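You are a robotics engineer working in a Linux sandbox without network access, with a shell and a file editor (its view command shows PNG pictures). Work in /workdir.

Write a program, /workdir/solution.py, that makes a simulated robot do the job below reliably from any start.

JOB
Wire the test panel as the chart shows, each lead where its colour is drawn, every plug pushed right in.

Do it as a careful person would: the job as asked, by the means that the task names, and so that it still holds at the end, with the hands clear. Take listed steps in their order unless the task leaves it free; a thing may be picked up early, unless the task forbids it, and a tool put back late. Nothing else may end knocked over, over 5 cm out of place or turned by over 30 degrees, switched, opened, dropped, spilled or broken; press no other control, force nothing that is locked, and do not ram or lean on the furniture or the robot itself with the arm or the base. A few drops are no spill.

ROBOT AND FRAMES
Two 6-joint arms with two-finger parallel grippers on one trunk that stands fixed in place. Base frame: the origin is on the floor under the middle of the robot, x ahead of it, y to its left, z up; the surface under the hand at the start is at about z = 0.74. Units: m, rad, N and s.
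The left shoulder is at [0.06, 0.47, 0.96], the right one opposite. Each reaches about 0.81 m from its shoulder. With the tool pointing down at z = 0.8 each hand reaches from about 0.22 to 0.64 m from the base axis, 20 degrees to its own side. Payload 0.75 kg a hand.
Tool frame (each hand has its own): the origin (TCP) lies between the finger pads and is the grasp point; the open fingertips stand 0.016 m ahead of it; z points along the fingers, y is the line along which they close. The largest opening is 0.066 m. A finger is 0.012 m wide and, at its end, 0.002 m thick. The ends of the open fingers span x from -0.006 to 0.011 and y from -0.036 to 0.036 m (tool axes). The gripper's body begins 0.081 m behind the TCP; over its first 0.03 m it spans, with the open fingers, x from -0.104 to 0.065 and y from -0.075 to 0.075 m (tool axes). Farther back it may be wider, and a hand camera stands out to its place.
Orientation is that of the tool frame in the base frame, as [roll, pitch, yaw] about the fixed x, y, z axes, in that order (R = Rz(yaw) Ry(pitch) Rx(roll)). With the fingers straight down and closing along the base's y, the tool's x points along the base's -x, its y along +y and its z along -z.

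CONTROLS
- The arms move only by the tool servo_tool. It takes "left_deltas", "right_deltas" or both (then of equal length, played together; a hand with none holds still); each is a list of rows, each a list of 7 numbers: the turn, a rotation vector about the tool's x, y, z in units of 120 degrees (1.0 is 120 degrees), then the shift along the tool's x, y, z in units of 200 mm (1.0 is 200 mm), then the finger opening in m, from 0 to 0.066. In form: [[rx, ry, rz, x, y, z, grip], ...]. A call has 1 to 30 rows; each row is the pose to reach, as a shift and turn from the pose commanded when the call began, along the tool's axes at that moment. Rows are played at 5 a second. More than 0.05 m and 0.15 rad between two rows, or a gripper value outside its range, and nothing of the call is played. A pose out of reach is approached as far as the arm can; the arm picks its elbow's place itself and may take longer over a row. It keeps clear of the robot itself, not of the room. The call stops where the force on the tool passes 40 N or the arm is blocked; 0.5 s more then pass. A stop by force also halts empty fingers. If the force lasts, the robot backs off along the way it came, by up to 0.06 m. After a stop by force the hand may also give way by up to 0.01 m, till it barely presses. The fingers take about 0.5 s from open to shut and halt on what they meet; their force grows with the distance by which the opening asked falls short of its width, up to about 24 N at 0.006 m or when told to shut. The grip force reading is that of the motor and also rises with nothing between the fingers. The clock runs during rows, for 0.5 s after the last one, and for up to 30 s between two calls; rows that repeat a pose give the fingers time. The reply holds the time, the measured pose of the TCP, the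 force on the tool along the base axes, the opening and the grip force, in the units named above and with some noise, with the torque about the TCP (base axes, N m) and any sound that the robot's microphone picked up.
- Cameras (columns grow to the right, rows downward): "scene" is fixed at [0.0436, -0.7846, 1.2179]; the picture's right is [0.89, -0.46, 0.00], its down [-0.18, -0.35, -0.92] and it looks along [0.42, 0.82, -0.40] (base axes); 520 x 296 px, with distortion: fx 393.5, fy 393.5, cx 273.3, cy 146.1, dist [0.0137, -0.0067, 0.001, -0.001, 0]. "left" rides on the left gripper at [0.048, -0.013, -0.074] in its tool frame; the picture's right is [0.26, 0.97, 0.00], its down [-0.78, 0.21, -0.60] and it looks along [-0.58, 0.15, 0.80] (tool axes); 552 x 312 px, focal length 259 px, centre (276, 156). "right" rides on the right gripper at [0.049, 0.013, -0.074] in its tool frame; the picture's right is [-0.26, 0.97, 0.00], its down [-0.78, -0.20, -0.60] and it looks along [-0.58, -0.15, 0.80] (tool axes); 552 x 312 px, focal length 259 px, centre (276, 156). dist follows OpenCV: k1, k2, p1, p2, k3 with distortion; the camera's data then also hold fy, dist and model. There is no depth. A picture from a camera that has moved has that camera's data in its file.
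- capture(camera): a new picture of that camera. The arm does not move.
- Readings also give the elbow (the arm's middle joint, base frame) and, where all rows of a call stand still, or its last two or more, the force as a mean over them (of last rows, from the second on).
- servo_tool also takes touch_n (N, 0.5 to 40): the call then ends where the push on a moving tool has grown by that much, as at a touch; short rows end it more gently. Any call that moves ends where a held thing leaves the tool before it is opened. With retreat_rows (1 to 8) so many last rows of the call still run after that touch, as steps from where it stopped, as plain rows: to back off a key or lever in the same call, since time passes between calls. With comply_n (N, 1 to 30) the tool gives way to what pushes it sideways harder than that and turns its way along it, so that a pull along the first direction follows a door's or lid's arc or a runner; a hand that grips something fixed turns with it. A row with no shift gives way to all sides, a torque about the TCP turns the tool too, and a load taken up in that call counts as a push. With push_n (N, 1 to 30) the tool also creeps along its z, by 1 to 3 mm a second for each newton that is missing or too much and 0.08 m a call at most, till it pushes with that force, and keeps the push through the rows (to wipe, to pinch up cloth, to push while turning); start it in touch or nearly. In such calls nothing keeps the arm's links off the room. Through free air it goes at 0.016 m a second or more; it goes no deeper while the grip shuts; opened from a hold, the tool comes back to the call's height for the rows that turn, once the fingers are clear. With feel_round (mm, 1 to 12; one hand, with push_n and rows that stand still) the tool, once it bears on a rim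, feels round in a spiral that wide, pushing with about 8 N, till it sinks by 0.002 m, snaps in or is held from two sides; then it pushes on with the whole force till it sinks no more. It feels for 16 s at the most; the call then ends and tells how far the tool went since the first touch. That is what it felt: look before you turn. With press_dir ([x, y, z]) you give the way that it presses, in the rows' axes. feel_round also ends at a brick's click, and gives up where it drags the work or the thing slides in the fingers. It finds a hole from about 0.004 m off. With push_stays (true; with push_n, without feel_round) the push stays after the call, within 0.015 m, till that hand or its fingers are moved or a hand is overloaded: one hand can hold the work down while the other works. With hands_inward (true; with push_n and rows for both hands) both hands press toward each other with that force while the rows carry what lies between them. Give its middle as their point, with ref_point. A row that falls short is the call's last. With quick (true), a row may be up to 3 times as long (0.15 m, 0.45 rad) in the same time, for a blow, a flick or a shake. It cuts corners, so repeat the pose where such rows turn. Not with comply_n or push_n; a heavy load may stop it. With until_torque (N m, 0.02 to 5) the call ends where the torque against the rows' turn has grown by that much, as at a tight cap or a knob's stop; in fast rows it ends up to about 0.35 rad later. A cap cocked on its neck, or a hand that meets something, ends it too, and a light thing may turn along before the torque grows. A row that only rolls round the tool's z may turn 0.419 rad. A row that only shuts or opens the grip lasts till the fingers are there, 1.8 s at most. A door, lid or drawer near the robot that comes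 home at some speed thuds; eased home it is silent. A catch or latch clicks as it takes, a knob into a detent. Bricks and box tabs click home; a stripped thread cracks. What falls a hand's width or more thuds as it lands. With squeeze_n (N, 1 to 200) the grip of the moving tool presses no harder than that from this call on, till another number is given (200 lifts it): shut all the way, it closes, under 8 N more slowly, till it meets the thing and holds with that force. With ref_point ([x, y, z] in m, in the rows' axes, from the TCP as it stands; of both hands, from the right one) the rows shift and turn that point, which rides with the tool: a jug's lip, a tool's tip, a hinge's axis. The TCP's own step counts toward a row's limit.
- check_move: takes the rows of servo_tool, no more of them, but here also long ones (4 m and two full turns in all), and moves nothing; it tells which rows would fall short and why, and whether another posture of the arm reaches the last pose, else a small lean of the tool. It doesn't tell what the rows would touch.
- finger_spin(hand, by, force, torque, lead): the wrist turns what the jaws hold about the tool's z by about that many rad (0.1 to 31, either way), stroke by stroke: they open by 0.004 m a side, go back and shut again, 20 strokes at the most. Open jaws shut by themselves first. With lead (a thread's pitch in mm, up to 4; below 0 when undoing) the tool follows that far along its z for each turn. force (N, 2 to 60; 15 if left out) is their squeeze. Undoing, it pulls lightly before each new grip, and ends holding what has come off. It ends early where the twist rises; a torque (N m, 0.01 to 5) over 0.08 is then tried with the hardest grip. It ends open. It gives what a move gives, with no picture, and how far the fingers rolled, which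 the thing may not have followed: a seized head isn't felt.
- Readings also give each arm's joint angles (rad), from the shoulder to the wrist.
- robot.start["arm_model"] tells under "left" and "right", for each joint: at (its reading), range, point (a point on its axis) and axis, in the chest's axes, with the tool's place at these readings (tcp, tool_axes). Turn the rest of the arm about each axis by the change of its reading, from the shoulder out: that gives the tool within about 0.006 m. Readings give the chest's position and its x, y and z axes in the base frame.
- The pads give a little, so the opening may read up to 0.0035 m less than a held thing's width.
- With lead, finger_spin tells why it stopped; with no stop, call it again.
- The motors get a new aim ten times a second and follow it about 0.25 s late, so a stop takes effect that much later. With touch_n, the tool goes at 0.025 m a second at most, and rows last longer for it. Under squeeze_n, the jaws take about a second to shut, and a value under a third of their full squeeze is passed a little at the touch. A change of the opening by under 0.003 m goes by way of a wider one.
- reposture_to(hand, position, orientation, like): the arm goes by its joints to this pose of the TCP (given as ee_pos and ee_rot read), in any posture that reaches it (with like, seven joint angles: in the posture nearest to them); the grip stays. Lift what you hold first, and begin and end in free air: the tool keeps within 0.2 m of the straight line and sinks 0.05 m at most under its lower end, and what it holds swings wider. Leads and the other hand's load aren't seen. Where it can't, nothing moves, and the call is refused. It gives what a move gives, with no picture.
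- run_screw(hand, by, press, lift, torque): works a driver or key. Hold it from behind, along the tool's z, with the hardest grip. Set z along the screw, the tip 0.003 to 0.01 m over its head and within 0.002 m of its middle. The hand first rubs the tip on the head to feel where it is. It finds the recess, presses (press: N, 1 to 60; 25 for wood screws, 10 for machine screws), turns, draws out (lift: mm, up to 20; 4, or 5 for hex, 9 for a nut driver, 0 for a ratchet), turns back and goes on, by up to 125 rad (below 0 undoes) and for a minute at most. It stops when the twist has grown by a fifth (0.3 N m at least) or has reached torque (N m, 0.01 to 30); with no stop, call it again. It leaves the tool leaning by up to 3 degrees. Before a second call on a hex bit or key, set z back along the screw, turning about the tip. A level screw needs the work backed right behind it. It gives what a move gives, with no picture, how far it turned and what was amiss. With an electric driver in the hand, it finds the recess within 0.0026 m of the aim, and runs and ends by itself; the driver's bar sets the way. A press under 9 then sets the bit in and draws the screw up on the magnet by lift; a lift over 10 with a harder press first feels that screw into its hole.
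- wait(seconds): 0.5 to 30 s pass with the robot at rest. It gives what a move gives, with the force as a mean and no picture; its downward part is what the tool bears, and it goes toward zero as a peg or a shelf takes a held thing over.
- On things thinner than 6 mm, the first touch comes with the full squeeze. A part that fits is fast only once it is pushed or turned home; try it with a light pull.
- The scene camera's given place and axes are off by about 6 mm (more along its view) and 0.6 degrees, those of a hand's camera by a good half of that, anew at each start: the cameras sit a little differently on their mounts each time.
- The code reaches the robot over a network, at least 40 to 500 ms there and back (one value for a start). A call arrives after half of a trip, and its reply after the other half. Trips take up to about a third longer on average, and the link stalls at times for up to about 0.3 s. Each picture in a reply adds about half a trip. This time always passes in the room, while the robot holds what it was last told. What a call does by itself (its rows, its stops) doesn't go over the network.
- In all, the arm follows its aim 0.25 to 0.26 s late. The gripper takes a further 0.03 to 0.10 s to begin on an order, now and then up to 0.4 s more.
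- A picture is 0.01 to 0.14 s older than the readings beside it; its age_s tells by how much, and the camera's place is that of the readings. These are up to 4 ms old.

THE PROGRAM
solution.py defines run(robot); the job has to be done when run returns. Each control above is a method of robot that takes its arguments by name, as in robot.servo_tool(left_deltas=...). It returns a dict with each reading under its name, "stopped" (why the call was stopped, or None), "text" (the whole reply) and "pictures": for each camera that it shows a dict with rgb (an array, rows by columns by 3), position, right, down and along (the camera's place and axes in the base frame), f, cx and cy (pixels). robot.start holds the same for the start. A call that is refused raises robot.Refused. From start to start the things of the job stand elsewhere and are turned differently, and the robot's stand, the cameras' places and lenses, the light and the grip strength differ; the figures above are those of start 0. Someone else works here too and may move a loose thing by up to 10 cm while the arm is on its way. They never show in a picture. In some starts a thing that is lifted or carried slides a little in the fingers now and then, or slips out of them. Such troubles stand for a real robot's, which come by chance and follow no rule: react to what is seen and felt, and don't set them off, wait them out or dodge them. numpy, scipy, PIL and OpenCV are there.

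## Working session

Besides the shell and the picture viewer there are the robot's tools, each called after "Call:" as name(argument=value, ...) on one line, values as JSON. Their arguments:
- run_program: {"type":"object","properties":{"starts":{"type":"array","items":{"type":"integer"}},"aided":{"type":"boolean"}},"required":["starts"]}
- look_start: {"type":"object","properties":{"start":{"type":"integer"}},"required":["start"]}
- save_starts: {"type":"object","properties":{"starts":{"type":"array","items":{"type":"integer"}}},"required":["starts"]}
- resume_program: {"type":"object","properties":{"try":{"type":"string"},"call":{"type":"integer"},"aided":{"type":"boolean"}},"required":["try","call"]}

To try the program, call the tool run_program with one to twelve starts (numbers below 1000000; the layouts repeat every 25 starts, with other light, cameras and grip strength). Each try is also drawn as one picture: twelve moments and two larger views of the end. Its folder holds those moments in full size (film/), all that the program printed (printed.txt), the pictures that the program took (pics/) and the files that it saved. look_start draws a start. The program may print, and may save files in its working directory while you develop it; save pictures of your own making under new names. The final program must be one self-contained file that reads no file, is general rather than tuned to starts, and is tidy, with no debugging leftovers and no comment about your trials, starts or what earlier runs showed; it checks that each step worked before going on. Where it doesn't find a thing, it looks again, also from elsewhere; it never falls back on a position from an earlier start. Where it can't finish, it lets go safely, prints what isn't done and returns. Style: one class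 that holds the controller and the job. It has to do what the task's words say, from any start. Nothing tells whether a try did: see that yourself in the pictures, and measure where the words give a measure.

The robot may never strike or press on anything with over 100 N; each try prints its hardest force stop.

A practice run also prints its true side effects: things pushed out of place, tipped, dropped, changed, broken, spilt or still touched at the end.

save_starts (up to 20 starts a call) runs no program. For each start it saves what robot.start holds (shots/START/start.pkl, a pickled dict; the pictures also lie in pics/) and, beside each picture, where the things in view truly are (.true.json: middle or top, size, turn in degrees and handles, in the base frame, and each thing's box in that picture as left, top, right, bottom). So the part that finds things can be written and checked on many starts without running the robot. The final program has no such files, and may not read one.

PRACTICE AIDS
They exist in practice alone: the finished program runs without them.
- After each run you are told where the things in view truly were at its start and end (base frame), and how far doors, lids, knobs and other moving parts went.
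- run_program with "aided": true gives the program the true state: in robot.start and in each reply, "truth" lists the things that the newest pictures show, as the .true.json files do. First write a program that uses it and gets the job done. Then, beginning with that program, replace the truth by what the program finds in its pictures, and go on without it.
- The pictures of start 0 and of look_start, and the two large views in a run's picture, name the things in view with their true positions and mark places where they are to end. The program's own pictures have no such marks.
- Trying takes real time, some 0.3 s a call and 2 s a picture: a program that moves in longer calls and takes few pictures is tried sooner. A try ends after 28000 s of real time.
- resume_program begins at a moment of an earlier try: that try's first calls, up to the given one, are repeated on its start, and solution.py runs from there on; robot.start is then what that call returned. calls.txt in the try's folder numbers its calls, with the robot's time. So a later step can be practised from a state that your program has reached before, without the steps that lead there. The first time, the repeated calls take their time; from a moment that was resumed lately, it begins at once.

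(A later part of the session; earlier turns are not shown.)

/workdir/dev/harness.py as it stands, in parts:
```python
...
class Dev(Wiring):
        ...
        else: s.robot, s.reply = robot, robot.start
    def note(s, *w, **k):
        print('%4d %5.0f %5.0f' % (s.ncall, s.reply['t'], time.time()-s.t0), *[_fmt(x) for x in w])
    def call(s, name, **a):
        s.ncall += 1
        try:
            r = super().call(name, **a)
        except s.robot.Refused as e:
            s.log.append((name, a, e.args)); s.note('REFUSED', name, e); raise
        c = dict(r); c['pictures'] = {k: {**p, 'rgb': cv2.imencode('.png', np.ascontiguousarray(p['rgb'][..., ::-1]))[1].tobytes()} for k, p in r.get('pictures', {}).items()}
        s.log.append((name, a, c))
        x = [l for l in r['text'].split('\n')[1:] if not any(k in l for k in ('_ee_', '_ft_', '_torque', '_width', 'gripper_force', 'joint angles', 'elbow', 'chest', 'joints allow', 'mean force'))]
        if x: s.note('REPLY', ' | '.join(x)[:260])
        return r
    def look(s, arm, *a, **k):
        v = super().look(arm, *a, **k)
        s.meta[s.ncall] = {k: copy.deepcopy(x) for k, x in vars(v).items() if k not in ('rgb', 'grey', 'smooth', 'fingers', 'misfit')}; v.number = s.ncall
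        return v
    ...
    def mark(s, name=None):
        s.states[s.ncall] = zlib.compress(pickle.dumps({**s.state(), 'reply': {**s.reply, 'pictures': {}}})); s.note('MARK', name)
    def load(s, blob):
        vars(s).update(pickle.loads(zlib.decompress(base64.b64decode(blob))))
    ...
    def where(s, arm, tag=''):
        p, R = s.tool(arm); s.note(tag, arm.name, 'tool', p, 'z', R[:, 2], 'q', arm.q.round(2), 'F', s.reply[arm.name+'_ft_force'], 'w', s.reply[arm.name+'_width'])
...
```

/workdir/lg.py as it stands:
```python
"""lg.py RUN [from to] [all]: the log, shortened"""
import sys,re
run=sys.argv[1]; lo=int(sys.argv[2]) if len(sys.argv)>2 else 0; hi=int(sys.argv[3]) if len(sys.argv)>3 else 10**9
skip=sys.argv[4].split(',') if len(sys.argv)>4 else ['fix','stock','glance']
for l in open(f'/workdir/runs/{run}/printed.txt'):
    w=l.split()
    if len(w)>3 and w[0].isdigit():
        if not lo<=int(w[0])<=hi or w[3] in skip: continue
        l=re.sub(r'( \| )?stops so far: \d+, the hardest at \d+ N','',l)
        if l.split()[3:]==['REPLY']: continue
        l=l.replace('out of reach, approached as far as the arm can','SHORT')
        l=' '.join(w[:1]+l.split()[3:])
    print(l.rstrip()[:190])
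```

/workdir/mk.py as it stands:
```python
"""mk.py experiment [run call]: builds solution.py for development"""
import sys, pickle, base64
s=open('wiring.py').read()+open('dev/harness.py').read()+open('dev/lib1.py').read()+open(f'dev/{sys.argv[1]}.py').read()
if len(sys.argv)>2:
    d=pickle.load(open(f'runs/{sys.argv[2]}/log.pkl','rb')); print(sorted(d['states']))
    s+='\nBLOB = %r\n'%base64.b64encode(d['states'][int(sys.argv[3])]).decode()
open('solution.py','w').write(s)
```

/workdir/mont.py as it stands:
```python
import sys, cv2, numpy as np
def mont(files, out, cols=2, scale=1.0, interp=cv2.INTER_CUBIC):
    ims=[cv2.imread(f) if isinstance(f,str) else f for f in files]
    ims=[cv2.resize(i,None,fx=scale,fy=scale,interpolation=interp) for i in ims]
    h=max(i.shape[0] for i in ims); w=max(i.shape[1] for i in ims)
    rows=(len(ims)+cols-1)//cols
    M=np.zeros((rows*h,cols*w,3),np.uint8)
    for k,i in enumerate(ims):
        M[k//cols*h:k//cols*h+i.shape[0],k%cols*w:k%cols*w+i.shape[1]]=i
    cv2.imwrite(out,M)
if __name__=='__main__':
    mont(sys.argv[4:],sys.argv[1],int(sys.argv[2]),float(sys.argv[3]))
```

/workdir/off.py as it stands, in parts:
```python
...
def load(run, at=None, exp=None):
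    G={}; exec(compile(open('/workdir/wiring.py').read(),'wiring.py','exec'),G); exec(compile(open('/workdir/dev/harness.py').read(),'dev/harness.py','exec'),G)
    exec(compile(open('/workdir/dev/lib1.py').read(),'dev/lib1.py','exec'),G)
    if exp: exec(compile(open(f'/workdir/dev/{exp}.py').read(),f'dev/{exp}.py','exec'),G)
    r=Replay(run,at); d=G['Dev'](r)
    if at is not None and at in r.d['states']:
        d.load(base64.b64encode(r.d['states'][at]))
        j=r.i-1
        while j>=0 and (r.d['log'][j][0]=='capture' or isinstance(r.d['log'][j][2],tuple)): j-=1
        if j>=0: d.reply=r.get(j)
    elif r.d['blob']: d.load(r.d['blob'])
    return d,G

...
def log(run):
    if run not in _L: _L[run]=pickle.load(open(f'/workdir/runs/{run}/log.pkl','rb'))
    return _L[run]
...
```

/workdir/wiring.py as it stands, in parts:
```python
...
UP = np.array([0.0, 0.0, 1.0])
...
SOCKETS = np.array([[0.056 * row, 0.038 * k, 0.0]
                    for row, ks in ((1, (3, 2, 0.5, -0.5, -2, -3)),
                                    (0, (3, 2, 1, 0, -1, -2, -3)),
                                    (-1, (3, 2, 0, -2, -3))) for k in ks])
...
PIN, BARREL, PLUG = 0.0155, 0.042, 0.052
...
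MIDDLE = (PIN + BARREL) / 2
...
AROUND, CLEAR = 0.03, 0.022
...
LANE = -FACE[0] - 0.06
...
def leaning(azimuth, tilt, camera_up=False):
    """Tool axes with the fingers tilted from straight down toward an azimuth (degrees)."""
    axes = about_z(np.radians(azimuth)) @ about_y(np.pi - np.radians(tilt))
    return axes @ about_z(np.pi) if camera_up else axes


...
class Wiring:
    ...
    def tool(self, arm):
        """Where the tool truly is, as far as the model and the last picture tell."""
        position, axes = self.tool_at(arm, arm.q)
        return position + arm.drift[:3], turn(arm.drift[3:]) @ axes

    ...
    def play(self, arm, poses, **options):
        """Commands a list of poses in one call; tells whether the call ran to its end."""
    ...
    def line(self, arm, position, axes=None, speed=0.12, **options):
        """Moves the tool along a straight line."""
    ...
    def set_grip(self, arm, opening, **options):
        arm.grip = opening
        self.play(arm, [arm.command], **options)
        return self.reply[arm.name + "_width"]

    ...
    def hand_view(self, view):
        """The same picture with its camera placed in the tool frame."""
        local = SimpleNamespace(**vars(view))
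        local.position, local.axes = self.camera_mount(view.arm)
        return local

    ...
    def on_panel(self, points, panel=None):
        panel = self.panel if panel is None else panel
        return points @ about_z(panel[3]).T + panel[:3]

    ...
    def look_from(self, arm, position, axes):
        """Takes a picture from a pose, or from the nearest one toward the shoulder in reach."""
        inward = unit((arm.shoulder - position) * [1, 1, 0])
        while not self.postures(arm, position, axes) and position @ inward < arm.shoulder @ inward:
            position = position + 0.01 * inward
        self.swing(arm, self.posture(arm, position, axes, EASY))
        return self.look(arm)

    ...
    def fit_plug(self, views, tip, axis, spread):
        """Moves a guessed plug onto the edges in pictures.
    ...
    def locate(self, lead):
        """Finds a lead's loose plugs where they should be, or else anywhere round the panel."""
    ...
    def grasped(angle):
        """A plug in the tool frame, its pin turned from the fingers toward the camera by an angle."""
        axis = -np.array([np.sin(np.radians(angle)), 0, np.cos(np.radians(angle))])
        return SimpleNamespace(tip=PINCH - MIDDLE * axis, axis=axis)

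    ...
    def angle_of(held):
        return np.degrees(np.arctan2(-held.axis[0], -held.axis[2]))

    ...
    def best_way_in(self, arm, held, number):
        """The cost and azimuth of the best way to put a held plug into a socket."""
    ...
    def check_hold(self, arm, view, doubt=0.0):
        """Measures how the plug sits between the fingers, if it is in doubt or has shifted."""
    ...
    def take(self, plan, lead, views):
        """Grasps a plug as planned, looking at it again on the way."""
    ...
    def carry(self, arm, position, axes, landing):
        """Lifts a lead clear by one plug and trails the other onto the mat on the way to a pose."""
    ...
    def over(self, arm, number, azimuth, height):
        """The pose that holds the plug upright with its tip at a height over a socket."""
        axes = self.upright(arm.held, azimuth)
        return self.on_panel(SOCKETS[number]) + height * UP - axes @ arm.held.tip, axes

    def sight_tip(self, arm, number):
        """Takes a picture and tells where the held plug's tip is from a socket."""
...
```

```bash
cd /workdir && ls shots/0 shots/0/pics; python - <<'E'
import json,glob
f=sorted(glob.glob('shots/0/**/*.true.json',recursive=True))
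print(f)
d=json.load(open(f[-1]))
print(type(d))
for t in (d if isinstance(d,list) else d.items()):
    s=json.dumps(t)
    if 'yellow' in s or 'panel' in s: print(s[:900])
E
grep -l truth runs/*/printed.txt | head; python - <<'E'
import pickle,glob
for r in sorted(glob.glob('/workdir/runs/0[01]*/log.pkl')):
    try:
        d=pickle.load(open(r,'rb'))
        print(r,'truth' in d['start'])
    except Exception as e: print(r,e)
E
```

```text
shots/0:
pics
start.pkl

shots/0/pics:
000_left.json
000_left.png
000_left.true.json
000_right.json
000_right.png
000_right.true.json
000_scene.json
000_scene.png
000_scene.true.json
['shots/0/pics/000_left.true.json', 'shots/0/pics/000_right.true.json', 'shots/0/pics/000_scene.true.json']
<class 'dict'>
["things", [{"name": "red test lead", "centre": [0.37, -0.336, 0.754], "corners": [[0.35, -0.264, 0.757], [0.353, -0.389, 0.753], [0.385, -0.392, 0.753], [0.39, -0.264, 0.757]], "top_z": 0.757, "box": [293, 241, 352, 294]}, {"name": "red test plug", "centre": [0.35, -0.24, 0.757], "size": [0.012, 0.012, 0.052], "yaw": -97.0, "tilt": 90, "foot_top_z": [0.751, 0.763], "box": [279, 232, 294, 248]}, {"name": "red test plug", "centre": [0.39, -0.24, 0.757], "size": [0.012, 0.012, 0.052], "yaw": -86.0, "tilt": 90, "foot_top_z": [0.751, 0.763], "box": [297, 226, 312, 242]}, {"name": "orange test lead", "centre": [0.45, 0.276, 0.754], "corners": [[0.434, 0.334, 0.753], [0.43, 0.204, 0.757], [0.47, 0.204, 0.757], [0.464, 0.331, 0.753]], "top_z": 0.757, "box": [219, 134, 247, 149]}, {"name": "orange test plug", "centre": [0.43, 0.18, 0.757], "size": [0.012, 0.012, 0.052], "yaw": -96.0, "tilt": 90,
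runs/004_start0/printed.txt
/workdir/runs/004_start0/log.pkl tuple indices must be integers or slices, not str
/workdir/runs/005_start0/log.pkl tuple indices must be integers or slices, not str
/workdir/runs/006_start0/log.pkl tuple indices must be integers or slices, not str
/workdir/runs/007_start0/log.pkl tuple indices must be integers or slices, not str
/workdir/runs/008_start0/log.pkl tuple indices must be integers or slices, not str
/workdir/runs/008_start1/log.pkl tuple indices must be integers or slices, not str
/workdir/runs/008_start5/log.pkl tuple indices must be integers or slices, not str
/workdir/runs/008_start7/log.pkl tuple indices must be integers or slices, not str
/workdir/runs/011_start0/log.pkl False
/workdir/runs/011_start21/log.pkl False
/workdir/runs/011_start7/log.pkl False
/workdir/runs/012_start0/log.pkl False
/workdir/runs/014_start0/log.pkl False
/workdir/runs/015_start0/log.pkl False
/workdir/runs/016_start0/log.pkl False
/workdir/runs/017_start0/log.pkl False
/workdir/runs/018_start0/log.pkl False
/workdir/runs/019_start0/log.pkl False
```

```bash
cd /workdir && cat > dev/lib1.py <<'E'

cv2.setNumThreads(1)
def truth_held(d, arm):
    """true centre (mm, from the nearest socket's seated centre), yaw, tilt of the plug nearest the tool"""
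    r = next((e[2] for e in d.log[::-1] if e[0] == 'capture'), {})
    th = r.get('truth') or []
    th = th.get('things', th) if isinstance(th, dict) else th
    p = d.tool(arm)[0]
    pl = [t for t in th if t['name'].endswith('plug')]
    if not pl: return None
    t = min(pl, key=lambda t: np.linalg.norm(np.array(t['centre']) - p))
    return t['centre'], t.get('yaw'), t.get('tilt')
def tell(d, arm, k, tag=''):
    v = d.look(arm); local = d.hand_view(v)
    old = arm.held; d.quiet = True
    try: d.check_hold(arm, v, 6)
    except Trouble as t: d.quiet = False; d.note(t)
    d.quiet = False
    h = arm.held; arm.held = old
    p, R = d.tool(arm); s = d.on_panel(SOCKETS[k])
    d.note(tag, 'tip', (1000*(p+R@h.tip-s)).round(1), 'mid', (1000*(p+R@(h.tip+MIDDLE*h.axis)-s)).round(1), 'in hand', (1000*h.tip).round(1), round(d.angle_of(h), 1), 'F' if v.fixed else 'nofix', d.reply[arm.name+'_ft_force'], truth_held(d, arm))
    return h
E
python - <<'E'
import re
s=open('/workdir/dev/harness.py').read()
s=s.replace("    def note(s, *w, **k):\n","    quiet = False\n    def note(s, *w, **k):\n        if s.quiet or (w and isinstance(w[0], str) and w[0] in globals().get('MUTE', ())): return\n")
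s=s.replace("'joints allow', 'mean force'))]","'joints allow', 'mean force', 'stops so far', 'truth'))]")
open('/workdir/dev/harness.py','w').write(s)
E
cat > dev/e15.py <<'E'
MUTE = ('fix', 'hold')
def hover(d, arm, k, az, heights=(0.012, 0.004, 0.003, 0.003)):
    for height in heights:
        d.line(arm, *d.over(arm, k, az, height), speed=0.08)
        miss = d.sight_tip(arm, k)
        if height < 0.01 and np.linalg.norm(miss[:2]) < 0.0012: break
def experiment(d):
    lead = d.leads[0]; arm = d.arms['right']
    plugs, views = d.locate(lead)
    orig = d.best_way_in
    d.best_way_in = lambda a, h, n: orig(a, h, n) if abs(d.angle_of(h) - 45) < 1 else (np.inf, None)
    plan = min((d.plan(p, {11: 0}) for p in plugs), key=lambda p: p.cost); del d.best_way_in
    arm = plan.arm; d.note(arm.name, d.angle_of(plan.held), plan.pivot)
    d.take(plan, lead, views)
    k = 11; az = d.best_way_in(arm, arm.held, k)[1]; d.note('az', az)
    d.carry(arm, *d.over(arm, k, az, 0.045), d.on_panel(np.array([LANE, -0.05, 0])))
    d.sight_tip(arm, k); d.mark('over')
    hover(d, arm, k, az); tell(d, arm, k, 'hover'); d.mark('hover')
    down = arm.command[1].T @ -UP
    d.play(arm, [arm.command]*3, push_n=14, press_dir=[float(v) for v in down], feel_round=3)
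    tell(d, arm, k, 'after'); d.where(arm); d.mark('pushed')
    d.line(arm, d.tool(arm)[0] + 0.015*UP, speed=0.03); tell(d, arm, k, 'pull')
    d.line(arm, d.tool(arm)[0] + 0.015*UP, speed=0.03); tell(d, arm, k, 'pull')
E
python mk.py e15 024_start0 52
```

```text
[52, 120, 132, 182, 245, 249, 253, 294, 359, 436, 440, 444, 448, 513, 570, 625, 637, 641, 654, 659, 733, 785, 860, 873, 886, 902, 958, 967, 975, 981, 990, 1004, 1041, 1080, 1135, 1196, 1246, 1254, 1265, 1334, 1349, 1440, 1453, 1519, 1538, 1551, 1555, 1568, 1581, 1654, 1669, 1683, 1773, 1786, 1795]
```

Call:
resume_program(try="runs/024_start0", call=52, aided=true)

```text
start 0: the program crashed; ended at 165 s after 11 calls; force stops 1, the hardest at 40 N; side effects: none; picture: runs/025_start0/film.png
truly, at the start (base frame, m): red test lead middle [0.37, -0.336, 0.754]; red test plug middle [0.35, -0.24, 0.757], turned -97.0 degrees; red test plug middle [0.39, -0.24, 0.757], turned -86.0 degrees; orange test lead middle [0.45, 0.276, 0.754]; orange test plug middle [0.43, 0.18, 0.757], turned -96.0 degrees; orange test plug middle [0.47, 0.18, 0.757], turned -84.0 degrees; yellow test lead middle [0.292, -0.066, 0.754]; yellow test plug middle [0.272, 0.03, 0.757], turned -72.0 degrees; yellow test plug middle [0.312, 0.03, 0.757], turned -106.0 degrees; black test lead middle [0.53, -0.336, 0.754]; black test plug middle [0.51, -0.24, 0.757], turned -106.0 degrees; black test plug middle [0.55, -0.24, 0.757], turned -57.0 degrees; pink test lead middle [0.29, 0.276, 0.754]; pink test plug middle [0.27, 0.18, 0.757], turned -116.0 degrees; pink test plug middle [0.31, 0.18, 0.757], turned -57.0 degrees; blue test lead middle [0.53, 0.276, 0.754]
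truly, at the end (base frame, m): red test lead middle [0.37, -0.336, 0.754]; red test plug middle [0.35, -0.24, 0.757], turned -97.0 degrees; red test plug middle [0.39, -0.24, 0.757], turned -86.0 degrees; orange test lead middle [0.45, 0.276, 0.754]; orange test plug middle [0.43, 0.18, 0.757], turned -96.0 degrees; orange test plug middle [0.47, 0.18, 0.757], turned -84.0 degrees; yellow test lead middle [0.292, -0.066, 0.754]; yellow test plug middle [0.272, 0.03, 0.757], turned -72.0 degrees; yellow test plug middle [0.312, 0.03, 0.757], turned -106.0 degrees; black test lead middle [0.53, -0.336, 0.754]; black test plug middle [0.51, -0.24, 0.757], turned -106.0 degrees; black test plug middle [0.55, -0.24, 0.757], turned -57.0 degrees; pink test lead middle [0.29, 0.276, 0.754]; pink test plug middle [0.27, 0.18, 0.757], turned -116.0 degrees; blue test plug middle [0.51, 0.18, 0.757], turned -116.0 degrees; green test lead middle [0.29, -0.336, 0.754]
  57   149     8 found [([0.315, 0.029, 0.757], [-0.03, -0.99, 0.12], [0.91, 0.92]), ([0.275, 0.028, 0.757], [0.01, -0.99, 0.11], [0.87, 0.9])]
  57   149     8 right 45 False
  60   160    14 plug [0.3141 0.0305 0.7569] [0.0235 -0.9997 -0.0112] [0.637] 0.9357 [-0.5 1.9 -0]
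  62   162    16 plug [0.3139 0.0313 0.7566] [0.0331 -0.9984 0.0461] [0.6805] 0.8903 [-0.2239 0.7627 -0.2971]
  63   165    17 REPLY stopped in row 2 (right hand): the force on the tool passed its limit at 40 N (the readings are from after the stop); the commanded pose is now the measured one
Traceback (most recent call last):
  File "solution.py", line 1451, in run
    experiment(d)
    ~~~~~~~~~~^^^
  File "solution.py", line 1491, in experiment
    d.take(plan, lead, views)
    ~~~~~~^^^^^^^^^^^^^^^^^^^
  File "solution.py", line 1218, in take
    self.line(arm, position, axes, speed=0.06)
    ~~~~~~~~~^^^^^^^^^^^^^^^^^^^^^^^^^^^^^^^^^
  File "solution.py", line 322, in line
    return self.follow(arm, path[1:], speed, **options)
           ~~~~~~~~~~~^^^^^^^^^^^^^^^^^^^^^^^^^^^^^^^^^
  File "solution.py", line 303, in follow
    if not self.play(arm, poses[first:first + 24], **options):
           ~~~~~~~~~^^^^^^^^^^^^^^^^^^^^^^^^^^^^^^^^^^^^^^^^^
  File "solution.py", line 278, in play
    raise Trouble(f"the {arm.name} arm was stopped: {reply['stopped']}")
<run_path>.Trouble: the right arm was stopped: stopped in row 2 (right hand): the force on the tool passed its limit at 40 N (the readings are from after the stop); the commanded pose is now the measured one
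```

```bash
cd /workdir && python - <<'E'
from off import *
L=log('025_start0')
for i,(n,a,r) in enumerate(L['log']):
    if i+1+L['first']>=59:
        print(i+1+L['first'],n,{k:(np.round(v,4).tolist() if 'deltas' in k and len(v)<5 else len(v) if 'deltas' in k else v) for k,v in a.items()})
        if n!='capture': print(r['text'])
r=L['log'][-2][2]; print(r.keys()); print(r['truth'][:3] if isinstance(r['truth'],list) else r['truth'])
E
python off.py 025_start0 2 1.0 60 62
```

```text
59 servo_tool {'right_deltas': 24}
t: 160.1
left_ee_pos: [0.305, 0.3778, 1.0043]
left_ee_rot: [3.105, 0.054, 3.011]
left_ft_force: [4.0, -1.8, 0.8]
left_torque: [0.02, 0.19, 0.05]
left_width: 0.0659
left_gripper_force: 0.1
left_joint angles: [0.398, -0.328, 0.0, 2.1, -0.051, 1.33, 0.279]
left_elbow: [0.022, 0.4859, 1.2623]
right_ee_pos: [0.3153, -0.0025, 0.8101]
right_ee_rot: [-2.953, -0.655, 1.414]
right_ft_force: [2.1, 1.6, 2.2]
right_torque: [-0.05, 0.17, 0.2]
right_width: 0.0302
right_gripper_force: 0.0
right_joint angles: [0.899, 0.611, 0.0, 1.714, 1.031, 0.562, 1.731]
right_elbow: [0.1974, -0.2989, 1.1711]
right joints allow a turn about the tool's z of: [1.222, -4.712]
chest position: [-0.0001, -0.0001, 0.9601]
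chest axes: [[1.0, 0.0, 0.0], [0.0, 1.0, 0.0], [0.0, 0.0, 1.0]]
60 capture {'camera': 'right'}
61 servo_tool {'right_deltas': [[0.0045, 0.0148, -0.0067, -0.0054, 0.0065, 0.0446, 0.03], [0.0201, 0.0315, -0.0133, -0.0157, -0.0098, 0.0865, 0.03], [0.0219, 0.0569, -0.0252, 0.0235, 0.013, 0.12, 0.03], [0.0278, 0.0735, -0.0318, 0.0129, 0.0171, 0.162, 0.03]]}
t: 162.5
left_ee_pos: [0.3049, 0.3779, 1.0042]
left_ee_rot: [3.105, 0.054, 3.011]
left_ft_force: [4.0, -3.1, 0.5]
left_torque: [-0.01, 0.14, 0.01]
left_width: 0.0659
left_gripper_force: 0.1
left_joint angles: [0.398, -0.33, 0.0, 2.1, -0.051, 1.33, 0.279]
left_elbow: [0.0232, 0.487, 1.2603]
right_ee_pos: [0.3124, 0.0166, 0.782]
right_ee_rot: [-2.925, -0.804, 1.455]
right_ft_force: [-5.7, -6.9, 6.5]
right_torque: [-0.27, -0.32, -0.23]
right_width: 0.0298
right_gripper_force: 0.1
right_joint angles: [0.887, 0.73, 0.0, 1.696, 1.424, 0.6, 1.279]
right_elbow: [0.2138, -0.2794, 1.1454]
right joints allow a turn about the tool's z of: [1.745, -4.363]
chest position: [-0.0001, -0.0001, 0.9601]
chest axes: [[1.0, 0.0, 0.0001], [0.0, 1.0, 0.0], [-0.0001, 0.0, 1.0]]
62 capture {'camera': 'right'}
63 servo_tool {'right_deltas': [[-0.0049, -0.0223, 0.0041, -0.0222, 0.0116, 0.0276, 0.03], [-0.0058, -0.0378, 0.0049, -0.0455, 0.0186, 0.0533, 0.03]]}
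t: 164.6
left_ee_pos: [0.3049, 0.378, 1.0042]
left_ee_rot: [3.105, 0.054, 3.011]
left_ft_force: [0.9, -0.2, 0.8]
left_torque: [0.1, 0.16, 0.02]
left_width: 0.0659
left_gripper_force: 0.0
left_joint angles: [0.398, -0.33, 0.0, 2.101, -0.051, 1.33, 0.278]
left_elbow: [0.0232, 0.487, 1.2603]
right_ee_pos: [0.3153, 0.018, 0.7795]
right_ee_rot: [-2.884, -0.735, 1.382]
right_ft_force: [-3.7, -5.6, 7.4]
right_torque: [-0.58, -0.84, -1.03]
right_width: 0.0278
right_gripper_force: 0.1
right_joint angles: [0.895, 0.737, 0.0, 1.656, 1.285, 0.585, 1.491]
right_elbow: [0.2114, -0.2774, 1.1425]
right joints allow a turn about the tool's z of: [1.571, -4.538]
chest position: [-0.0004, -0.0003, 0.9601]
chest axes: [[1.0, 0.0, 0.0003], [0.0, 1.0, 0.0002], [-0.0003, -0.0002, 1.0]]
stops so far: 1, the hardest at 40 N
stopped in row 2 (right hand): the force on the tool passed its limit at 40 N (the readings are from after the stop); the commanded pose is now the measured one
dict_keys(['stopped', 'text', 'taken', 'truth', 'pictures'])
[{'name': 'red test lead', 'centre': [0.37, -0.336, 0.754], 'corners': [[0.35, -0.264, 0.757], [0.353, -0.389, 0.753], [0.385, -0.392, 0.753], [0.39, -0.264, 0.757]], 'top_z': 0.757}, {'name': 'red test plug', 'centre': [0.35, -0.24, 0.757], 'size': [0.012, 0.012, 0.052], 'yaw': -97.0, 'tilt': 90, 'foot_top_z': [0.751, 0.763]}, {'name': 'red test plug', 'centre': [0.39, -0.24, 0.757], 'size': [0.012, 0.012, 0.052], 'yaw': -86.0, 'tilt': 90, 'foot_top_z': [0.751, 0.763]}]
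```

View /workdir/runs/025_start0/film.png

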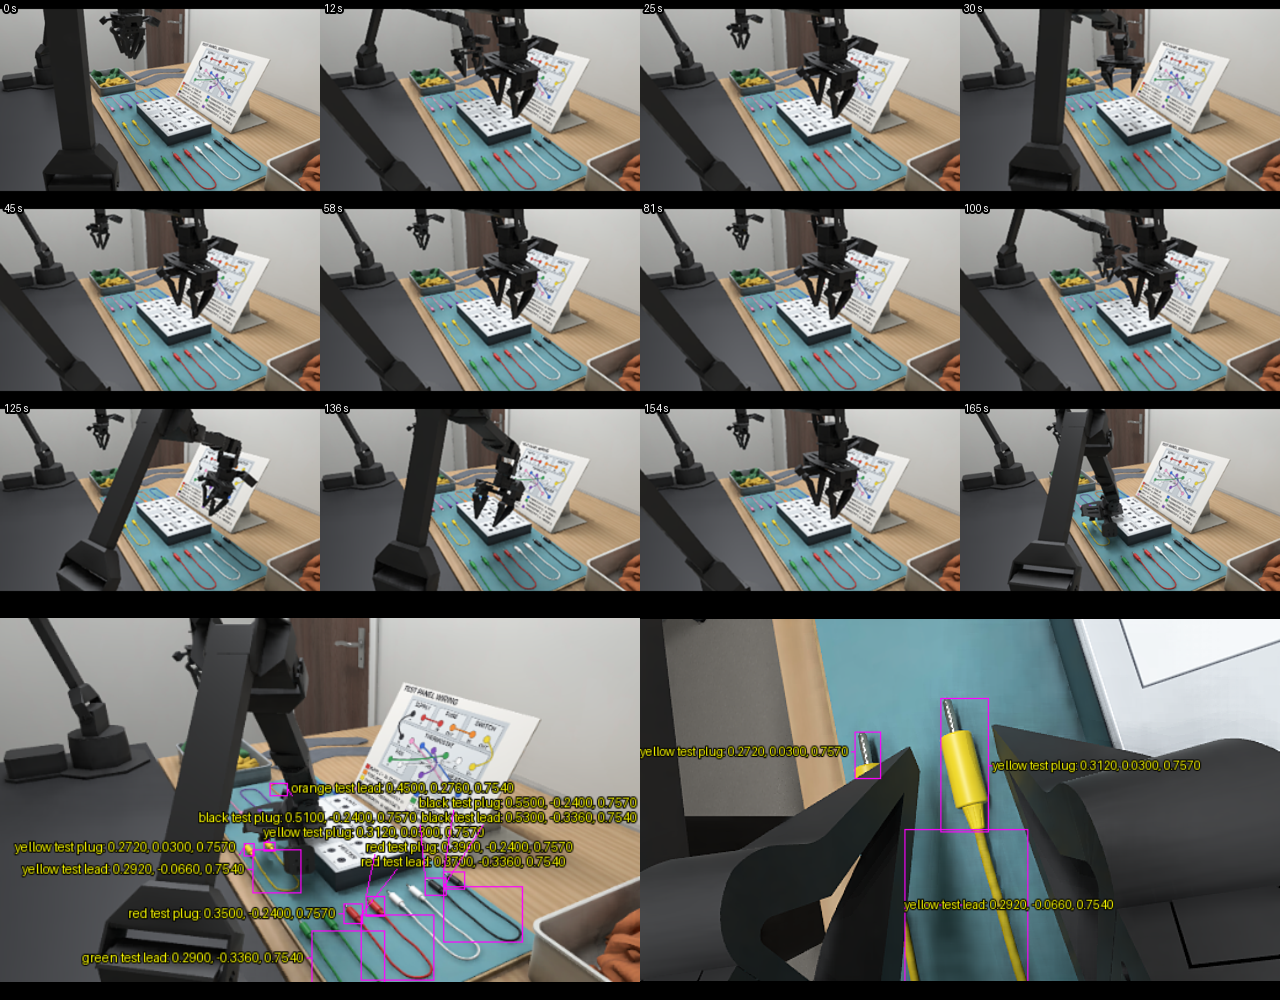

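```bash
cd /workdir && cat >> dev/lib1.py <<'E'
def hover(d, arm, k, az, heights=(0.012, 0.004, 0.003, 0.003)):
    for height in heights:
        d.line(arm, *d.over(arm, k, az, height), speed=0.08)
        miss = d.sight_tip(arm, k)
        if height < 0.01 and np.linalg.norm(miss[:2]) < 0.0012: break
def stereo(d, arm, k, tag=''):
    other = next(a for a in d.arms.values() if a is not arm)
    v = d.look(arm); w = d.look(other); p, R = d.tool(arm); s = d.on_panel(SOCKETS[k])
    fit = d.fit_plug([v, w], p + R@arm.held.tip, R@arm.held.axis, np.diag([0.003]*3+[0.1]*3)**2)
    fit = d.fit_plug([v, w], fit.tip, fit.axis, np.diag([0.003]*3+[0.1]*3)**2)
    h = SimpleNamespace(tip=R.T@(fit.tip-p), axis=R.T@fit.axis)
    d.note(tag, 'ST tip', (1000*(fit.tip-s)).round(1), 'lean', np.degrees(fit.axis[:2]).round(1), 'in hand', (1000*h.tip).round(1), round(d.angle_of(h), 1), fit.support.round(2), int(v.fixed), int(w.fixed), d.reply[arm.name+'_ft_force'], truth_held(d, arm))
    return h
E
cat > dev/e15.py <<'E'
MUTE = ('fix', 'hold')
def experiment(d):
    lead = next(l for l in d.leads if l.sockets == (10, 13)); k = 11
    plugs, views = d.locate(lead)
    orig = d.best_way_in
    d.best_way_in = lambda a, h, n: orig(a, h, n) if abs(d.angle_of(h) - 45) < 1 else (np.inf, None)
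    plan = min((d.plan(p, {k: 0}) for p in plugs), key=lambda p: p.cost); del d.best_way_in
    arm = plan.arm; d.note(arm.name, d.angle_of(plan.held), plan.pivot)
    d.take(plan, lead, views)
    az = d.best_way_in(arm, arm.held, k)[1]; d.note('az', az)
    d.carry(arm, *d.over(arm, k, az, 0.045), d.on_panel(np.array([LANE, -0.12, 0])))
    d.sight_tip(arm, k)
    d.look_from(d.arms['left'], d.on_panel(SOCKETS[k]) + np.array([-0.03, 0.125, 0.06]), leaning(-75, 50))
    stereo(d, arm, k); d.mark('over')
    hover(d, arm, k, az); stereo(d, arm, k, 'hover'); d.mark('hover')
    down = arm.command[1].T @ -UP
    d.play(arm, [arm.command]*3, push_n=14, press_dir=[float(v) for v in down], feel_round=3)
    stereo(d, arm, k, 'after'); d.where(arm); d.mark('pushed')
    d.line(arm, d.tool(arm)[0] + 0.015*UP, speed=0.03); stereo(d, arm, k, 'pull')
    d.line(arm, d.tool(arm)[0] + 0.015*UP, speed=0.03); stereo(d, arm, k, 'pull')
E
python mk.py e15 024_start0 52 >/dev/null
```

```text
(no output)
```

Call:
resume_program(try="runs/024_start0", call=52, aided=true)

```text
start 0: the program ran to its end; ended at 197 s after 37 calls; force stops 0; side effects: green lead a is still touched; picture: runs/026_start0/film.png
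truly, at the start (base frame, m): red test lead middle [0.37, -0.336, 0.754]; red test plug middle [0.35, -0.24, 0.757], turned -97.0 degrees; red test plug middle [0.39, -0.24, 0.757], turned -86.0 degrees; orange test lead middle [0.45, 0.276, 0.754]; orange test plug middle [0.43, 0.18, 0.757], turned -96.0 degrees; orange test plug middle [0.47, 0.18, 0.757], turned -84.0 degrees; yellow test lead middle [0.292, -0.066, 0.754]; yellow test plug middle [0.272, 0.03, 0.757], turned -72.0 degrees; yellow test plug middle [0.312, 0.03, 0.757], turned -106.0 degrees; black test lead middle [0.53, -0.336, 0.754]; black test plug middle [0.51, -0.24, 0.757], turned -106.0 degrees; black test plug middle [0.55, -0.24, 0.757], turned -57.0 degrees; pink test lead middle [0.29, 0.276, 0.754]; pink test plug middle [0.27, 0.18, 0.757], turned -116.0 degrees; pink test plug middle [0.31, 0.18, 0.757], turned -57.0 degrees; blue test lead middle [0.53, 0.276, 0.754]
truly, at the end (base frame, m): red test lead middle [0.37, -0.336, 0.754]; red test plug middle [0.35, -0.24, 0.757], turned -107.0 degrees; red test plug middle [0.39, -0.24, 0.757], turned -86.0 degrees; orange test lead middle [0.45, 0.276, 0.754]; yellow test lead middle [0.292, -0.066, 0.754]; yellow test plug middle [0.272, 0.03, 0.757], turned -72.0 degrees; yellow test plug middle [0.312, 0.03, 0.757], turned -106.0 degrees; black test lead middle [0.53, -0.336, 0.754]; black test plug middle [0.51, -0.24, 0.757], turned -106.0 degrees; black test plug middle [0.55, -0.24, 0.757], turned -57.0 degrees; pink test lead middle [0.29, 0.276, 0.754]; pink test plug middle [0.27, 0.18, 0.757], turned -116.0 degrees; pink test plug middle [0.31, 0.18, 0.757], turned -57.0 degrees; green test lead middle [0.459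, -0.141, 0.82]; green test plug middle [0.437, -0.106, 0.825], turned -162.0 degrees; green test plug middle [0.364, -0.19, 0.771], turned 160.0 degrees
  56   145     5 found [([0.276, -0.242, 0.758], [0.02, -1.0, -0.03], [0.64, 0.82]), ([0.316, -0.241, 0.754], [-0.15, -0.63, 0.76], [0.46, 0.73]), ([0.317, -0.253, 0.756], [-0.35, 0.53, 0.77], [0.53, 0.51])]
  56   145     6 right 45 False
  58   152    10 plug [0.2773 -0.2407 0.7585] [0.0058 -1 0.007] [0.4939] 0.8314 [1.2 1.7 0.1]
  60   155    11 plug [0.2772 -0.2406 0.7585] [-0.0028 -0.9987 -0.0499] [0.5278] 0.8392 [-0.0907 0.1277 0.0346]
  62   158    13 width 0.0109
  64   159    15 az 10
  68   172    31 tip [-1.4 1.8 41.5] True [0.3, 1.9, 2.3]
  72   177    39  ST tip [-1.3 1.1 39.7] lean [0.4 -0.5] in hand [16.8 -0.1 32.9] 43.6 [0.47 0.45] 1 1 [0.0, 0.8, 1.9] ([0.438, -0.105, 0.858], -160.0, 1)
  72   177    39 MARK over
  74   180    41 tip [-0.6 0.7 10.4] True [0.8, 1.7, 2.8]
  76   182    44 tip [0.6 -1.2 1.9] True [-0.3, 1.1, 2.1]
  78   184    46 tip [-0.5884 -0.8214 0.7633] True [-3.8, -5.4, 2.5]
  80   184    49 hover ST tip [1.3 0.1 0.7] lean [-0.6 -0.7] in hand [16.4 0.1 33.5] 42.5 [0.44 0.53] 1 1 [-3.8, -5.4, 2.5] ([0.44, -0.106, 0.819], -160.0, 1)
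  80   184    49 MARK hover
  81   191    56 REPLY the right tool went since the first touch: [-0.0023, -0.0003, -0.0157] | heard: snap | stopped in row 3 (right hand): it sank and bears again, or is held from two sides; the commanded pose is now the measured one
  83   191    58 after ST tip [0.3 0.7 -16.3] lean [-0.2 -0.8] in hand [17.2 0.1 33.4] 44.4 [0.34 0.45] 1 1 [-0.8, -0.7, 2.1] ([0.439, -0.106, 0.803], -162.0, 0)
  83   191    58  right tool [0.4328 -0.1037 0.8122] z [0.6908 0.1301 -0.7113] q [1 0.6 1.8 -1.4 0.6 2] F [-0.8, -0.7, 2.1] w 0.0109
  83   191    58 MARK pushed
  86   194    62 pull ST tip [-0.1 0.7 -12.5] lean [-1.8 -1.9] in hand [15.7 0.7 33.8] 41.5 [0.34 0.42] 1 1 [7.6, 10.9, -17.5] ([0.436, -0.107, 0.806], -162.0, 2)
  87   196    64 REPLY heard: pop
  89   196    67 pull ST tip [1.2 1.9 6] lean [-0.7 -1.3] in hand [16.3 0.3 33.1] 42.7 [0.45 0.4] 1 1 [0.9, -0.2, -5.5] ([0.437, -0.106, 0.825], -162.0, 2)
```

```bash
cd /workdir && cat >> dev/lib1.py <<'E'
def regrip(d, arm, k, az, angle=45):
    d.set_grip(arm, CLEAR); arm.held = d.grasped(angle)
    for _ in range(2):
        d.line(arm, *d.over(arm, k, az, -PIN-0.0007), speed=0.05); d.look(arm)
    d.set_grip(arm, 0.0); arm.held = stereo(d, arm, k, 'regrip')
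def pull(d, arm):
    d.line(arm, d.tool(arm)[0] + 0.032*UP, speed=0.04)
E
cat > dev/e16.py <<'E'
MUTE = ('fix', 'hold')
def experiment(d):
    arm = d.arms['right']; k = 11; az = 10
    arm.held = stereo(d, arm, k)
    for off in ((2, 0), (-2, 0), (0, 2), (0, -2), (3.5, 0), (-3.5, 0), (0, 3.5), (0, -3.5), (2.5, 2.5), (-2.5, 2.5), (-2.5, -2.5), (2.5, -2.5)):
        for h in (0.01, 0.005):
            p, R = d.over(arm, k, az, h); d.line(arm, p + np.r_[off, 0]*1e-3, R, speed=0.06)
            if h > 0.006: d.look(arm)
        stereo(d, arm, k, f'{off}')
        down = arm.command[1].T @ -UP; n = d.snaps; t = d.reply['t']
        d.play(arm, [arm.command]*3, push_n=14, press_dir=[float(v) for v in down], feel_round=4)
        h = stereo(d, arm, k, f'   {d.snaps > n} {d.reply["t"]-t:.0f}s')
        if d.snaps > n and (abs(d.angle_of(h)-44) > 4 or np.linalg.norm(h.tip-d.grasped(d.angle_of(h)).tip) > 0.006): regrip(d, arm, k, az)
        pull(d, arm); d.quiet = True; arm.held = stereo(d, arm, k); d.quiet = False
E
python mk.py e16 026_start0 72
```

```text
[72, 80, 83]
```

Call:
resume_program(try="runs/026_start0", call=72)

```text
start 0: the program ran to its end; ended at 487 s after 134 calls; force stops 0; side effects: green lead a is still touched; picture: runs/027_start0/film.png
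truly, at the start (base frame, m): red test lead middle [0.37, -0.336, 0.754]; red test plug middle [0.35, -0.24, 0.757], turned -97.0 degrees; red test plug middle [0.39, -0.24, 0.757], turned -86.0 degrees; orange test lead middle [0.45, 0.276, 0.754]; orange test plug middle [0.43, 0.18, 0.757], turned -96.0 degrees; orange test plug middle [0.47, 0.18, 0.757], turned -84.0 degrees; yellow test lead middle [0.292, -0.066, 0.754]; yellow test plug middle [0.272, 0.03, 0.757], turned -72.0 degrees; yellow test plug middle [0.312, 0.03, 0.757], turned -106.0 degrees; black test lead middle [0.53, -0.336, 0.754]; black test plug middle [0.51, -0.24, 0.757], turned -106.0 degrees; black test plug middle [0.55, -0.24, 0.757], turned -57.0 degrees; pink test lead middle [0.29, 0.276, 0.754]; pink test plug middle [0.27, 0.18, 0.757], turned -116.0 degrees; pink test plug middle [0.31, 0.18, 0.757], turned -57.0 degrees; blue test lead middle [0.53, 0.276, 0.754]
truly, at the end (base frame, m): red test lead middle [0.37, -0.336, 0.754]; red test plug middle [0.35, -0.24, 0.757], turned -109.0 degrees; red test plug middle [0.39, -0.24, 0.757], turned -86.0 degrees; yellow test lead middle [0.292, -0.066, 0.754]; yellow test plug middle [0.272, 0.03, 0.757], turned -72.0 degrees; yellow test plug middle [0.312, 0.03, 0.757], turned -106.0 degrees; black test lead middle [0.53, -0.336, 0.754]; black test plug middle [0.51, -0.24, 0.757], turned -106.0 degrees; black test plug middle [0.55, -0.24, 0.757], turned -57.0 degrees; pink test lead middle [0.29, 0.276, 0.754]; pink test plug middle [0.27, 0.18, 0.757], turned -116.0 degrees; pink test plug middle [0.31, 0.18, 0.757], turned -57.0 degrees; blue test plug middle [0.55, 0.18, 0.757], turned -58.0 degrees; green test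 lead middle [0.449, -0.139, 0.828]; green test plug middle [0.437, -0.11, 0.839], turned -157.0 degrees; green test plug middle [0.35, -0.192, 0.768], turned -54.0 degrees
-1.2] lean [-0.2 -0.1] in hand [15.2 -1.7 33] 48.4 [0.3 0.14] 0 0 [-3.9, -4.6, 3.1] None
 135   327   211 REPLY the right tool went since the first touch: [-0.0039, -0.0024, -0.0002]
 137   327   213    False 20s ST tip [-7.2 -1.2 -15.4] lean [-1.8 -2.1] in hand [15.5 -1.7 33] 48.8 [0.25 0.27] 0 0 [4.3, 5.3, 16.7] None
 145   334   224 (0, 3.5) ST tip [2.7 -7.5 -2.7] lean [-0.2 0.8] in hand [13.6 -1.8 31.5] 46.3 [0.28 0.24] 0 0 [-1.7, -3.3, -0.9] None
 146   353   250 REPLY the right tool went since the first touch: [-0.0006, 0.0023, -0.0001]
 148   353   252    False 20s ST tip [7.1 -3.5 -15.1] lean [-2.8 -0.2] in hand [14.2 -2 34.6] 45.4 [0.34 0.18] 0 0 [1.8, 0.3, 7.3] None
 156   360   263 (0, -3.5) ST tip [-2.4 -3.5 3.7] lean [3.5 -1] in hand [16.2 -1.6 33.2] 51.5 [0.25 0.13] 0 0 [-3.3, -5.8, 1.7] None
 157   380   288 REPLY the right tool went since the first touch: [-0.001, 0.0032, -0.0002]
 159   380   290    False 20s ST tip [0.1 1.2 -15.3] lean [-4.9 -1.2] in hand [14.5 -1.9 35.3] 44.6 [0.34 0.19] 0 0 [2.3, 1.0, 8.4] None
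 167   386   300 (2.5, 2.5) ST tip [3.4 0.7 1.6] lean [-3.7 0] in hand [12.2 -2.4 36.8] 42.9 [0.32 0.27] 0 0 [-2.8, -5.6, 3.1] None
 168   406   327 REPLY the right tool went since the first touch: [-0.0012, 0.0037, -0.0002]
 170   406   330    False 20s ST tip [2.6 4.9 -15.9] lean [-0.3 -0.2] in hand [14.8 -2.2 35.1] 48.2 [0.33 0.3] 0 0 [0.2, -0.5, 9.5] None
 178   414   340 (-2.5, 2.5) ST tip [-3 3.4 3.8] lean [-1 -0.8] in hand [14.5 -2.2 34.2] 52.6 [0.28 0.15] 0 0 [3.3, 5.6, -3.8] None
 179   430   358 REPLY the right tool went since the first touch: [-0.0075, -0.0079, -0.0002]
 181   430   360    False 16s ST tip [-10.7 -4 -14.7] lean [-2 -2.6] in hand [16.5 -1.9 33.5] 54.1 [0.32 0.23] 0 0 [2.4, 0.8, 15.7] None
 189   437   372 (-2.5, -2.5) ST tip [-2.4 -4.8 -1.9] lean [-3.5 -0.8] in hand [15.8 -2.1 35.5] 51.3 [0.41 0.19] 0 0 [-1.5, -2.4, -0.4] None
 190   457   397 REPLY the right tool went since the first touch: [0.0026, -0.0004, -0.0002]
 192   457   399    False 20s ST tip [2.5 -3.5 -15.5] lean [-1.9 -0.7] in hand [16.4 -2.4 34.4] 55 [0.29 0.23] 0 0 [2.3, 2.8, 8.4] None
 200   463   408 (2.5, -2.5) ST tip [1.7 -3.6 2.3] lean [-0.1 0.4] in hand [15.6 -2.3 33.3] 54.1 [0.31 0.2] 0 0 [1.6, 1.9, 2.9] None
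 201   483   433 REPLY the right tool went since the first touch: [-0.0004, 0.0017, -0.0001]
 203   483   435    False 19s ST tip [1.5 -3.4 -15] lean [0.6 0] in hand [16.1 -2 33.4] 55.8 [0.4 0.16] 0 0 [-0.6, -4.9, 12.0] None
```

```bash
cd /workdir && python lg.py 027_start0 0 140 | cut -c1-190; python off.py 027_start0 4 0.6 74 75 83 84 89 90 111 112 122 123 136 137
```

```text
74 ST tip [-1 0.9 40.5] lean [0.5 -0.9] in hand [16.4 0.1 32.6] 43.7 [0.48 0.46] 1 1 [0.0, 0.8, 1.9] None
79 (2, 0) ST tip [3.2 -0 3.6] lean [-1.4 -0.2] in hand [15.9 0.1 33.2] 42.2 [0.38 0.49] 1 1 [1.8, 0.1, 2.9] None
80 REPLY the right tool went since the first touch: [-0.0003, 0.0019, -0.0117] | stopped in row 3 (right hand): it sank and bears again, or is held from two sides; the commanded pose is now 
82 False 13s ST tip [0.5 -0.2 -8.9] lean [5.8 4.2] in hand [16.8 -0.9 28.9] 51.2 [0.56 0.39] 1 1 [-3.7, -1.8, 4.1] None
90 (-2, 0) ST tip [-0.9 -1.8 3.1] lean [0.1 0.2] in hand [16.4 0.1 29.6] 48.3 [0.45 0.44] 1 1 [0.3, -1.1, 1.6] None
91 REPLY the right tool went since the first touch: [-0.0024, -0.0021, -0.0047]
93 False 20s ST tip [0.1 0.8 -13.5] lean [-2.7 -2.4] in hand [15.6 1 30.4] 46.5 [0.44 0.37] 1 1 [5.6, 0.7, 7.4] None
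101 (0, 2) ST tip [-7.9 -0.6 0] lean [11 3.1] in hand [18.6 -0.4 26.1] 59.7 [0.57 0.54] 0 0 [-4.8, -6.7, 9.2] None
102 REPLY the right tool went since the first touch: [-0.0025, -0.0018, -0.0068]
104 False 18s ST tip [-2.8 -1.7 -6.7] lean [1 2.3] in hand [14.6 -1.4 31.1] 50.8 [0.4 0.09] 0 0 [-0.5, -3.4, 14.7] None
112 (0, -2) ST tip [-3 -2.5 -0.3] lean [2.5 0.4] in hand [16.1 -0.9 30.8] 48.5 [0.3 0.18] 0 0 [-1.5, -1.4, -1.4] None
113 REPLY the right tool went since the first touch: [0.001, -0.0036, -0.0061]
115 False 20s ST tip [8.7 -4.9 -15.7] lean [-5.8 1.9] in hand [13 -2.5 36.1] 42.1 [0.35 0.21] 0 0 [-4.8, -5.2, 9.7] None
123 (3.5, 0) ST tip [4.9 -2 4.5] lean [1.1 -0.3] in hand [15.4 -1.5 29.8] 52.3 [0.35 0.14] 0 0 [-3.7, -5.5, 2.8] None
124 REPLY the right tool went since the first touch: [0.0012, -0.0021, -0.0002]
126 False 20s ST tip [14.3 -1.7 -15.1] lean [-8 -1.2] in hand [14.4 -2 35.3] 44.8 [0.33 0.18] 0 0 [0.0, 1.8, 10.4] None
134 (-3.5, 0) ST tip [-5.4 -1.7 -1.2] lean [-0.2 -0.1] in hand [15.2 -1.7 33] 48.4 [0.3 0.14] 0 0 [-3.9, -4.6, 3.1] None
135 REPLY the right tool went since the first touch: [-0.0039, -0.0024, -0.0002]
137 False 20s ST tip [-7.2 -1.2 -15.4] lean [-1.8 -2.1] in hand [15.5 -1.7 33] 48.8 [0.25 0.27] 0 0 [4.3, 5.3, 16.7] NoneTraceback (most recent call last):
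  File "/workdir/off.py", line 70, in <module>
    show(run,ns,int(sys.argv[2]),float(sys.argv[3]))
    ~~~~^^^^^^^^^^^^^^^^^^^^^^^^^^^^^^^^^^^^^^^^^^^^
  File "/workdir/off.py", line 51, in show
    im=pic(run,n).copy(); cv2.putText(im,str(n),(4,16),0,0.55,(0,255,255),2); ims.append(im)
       ~~~^^^^^^^
  File "/workdir/off.py", line 40, in pic
    L=log(run); p=list(L['log'][n-1-L['first']][2]['pictures'].values())[0]
                  ~~~~~~~~~~~~~~~~~~~~~~~~~~~~~~~~~~~~~~~~~~~~~~~~~~~~~~^^^
IndexError: list index out of range
```

```bash
cd /workdir && python off.py 027_start0 3 0.85 78 81 92 79 82 93 100 103 114 101 104 115
```

```text
(no output)
```

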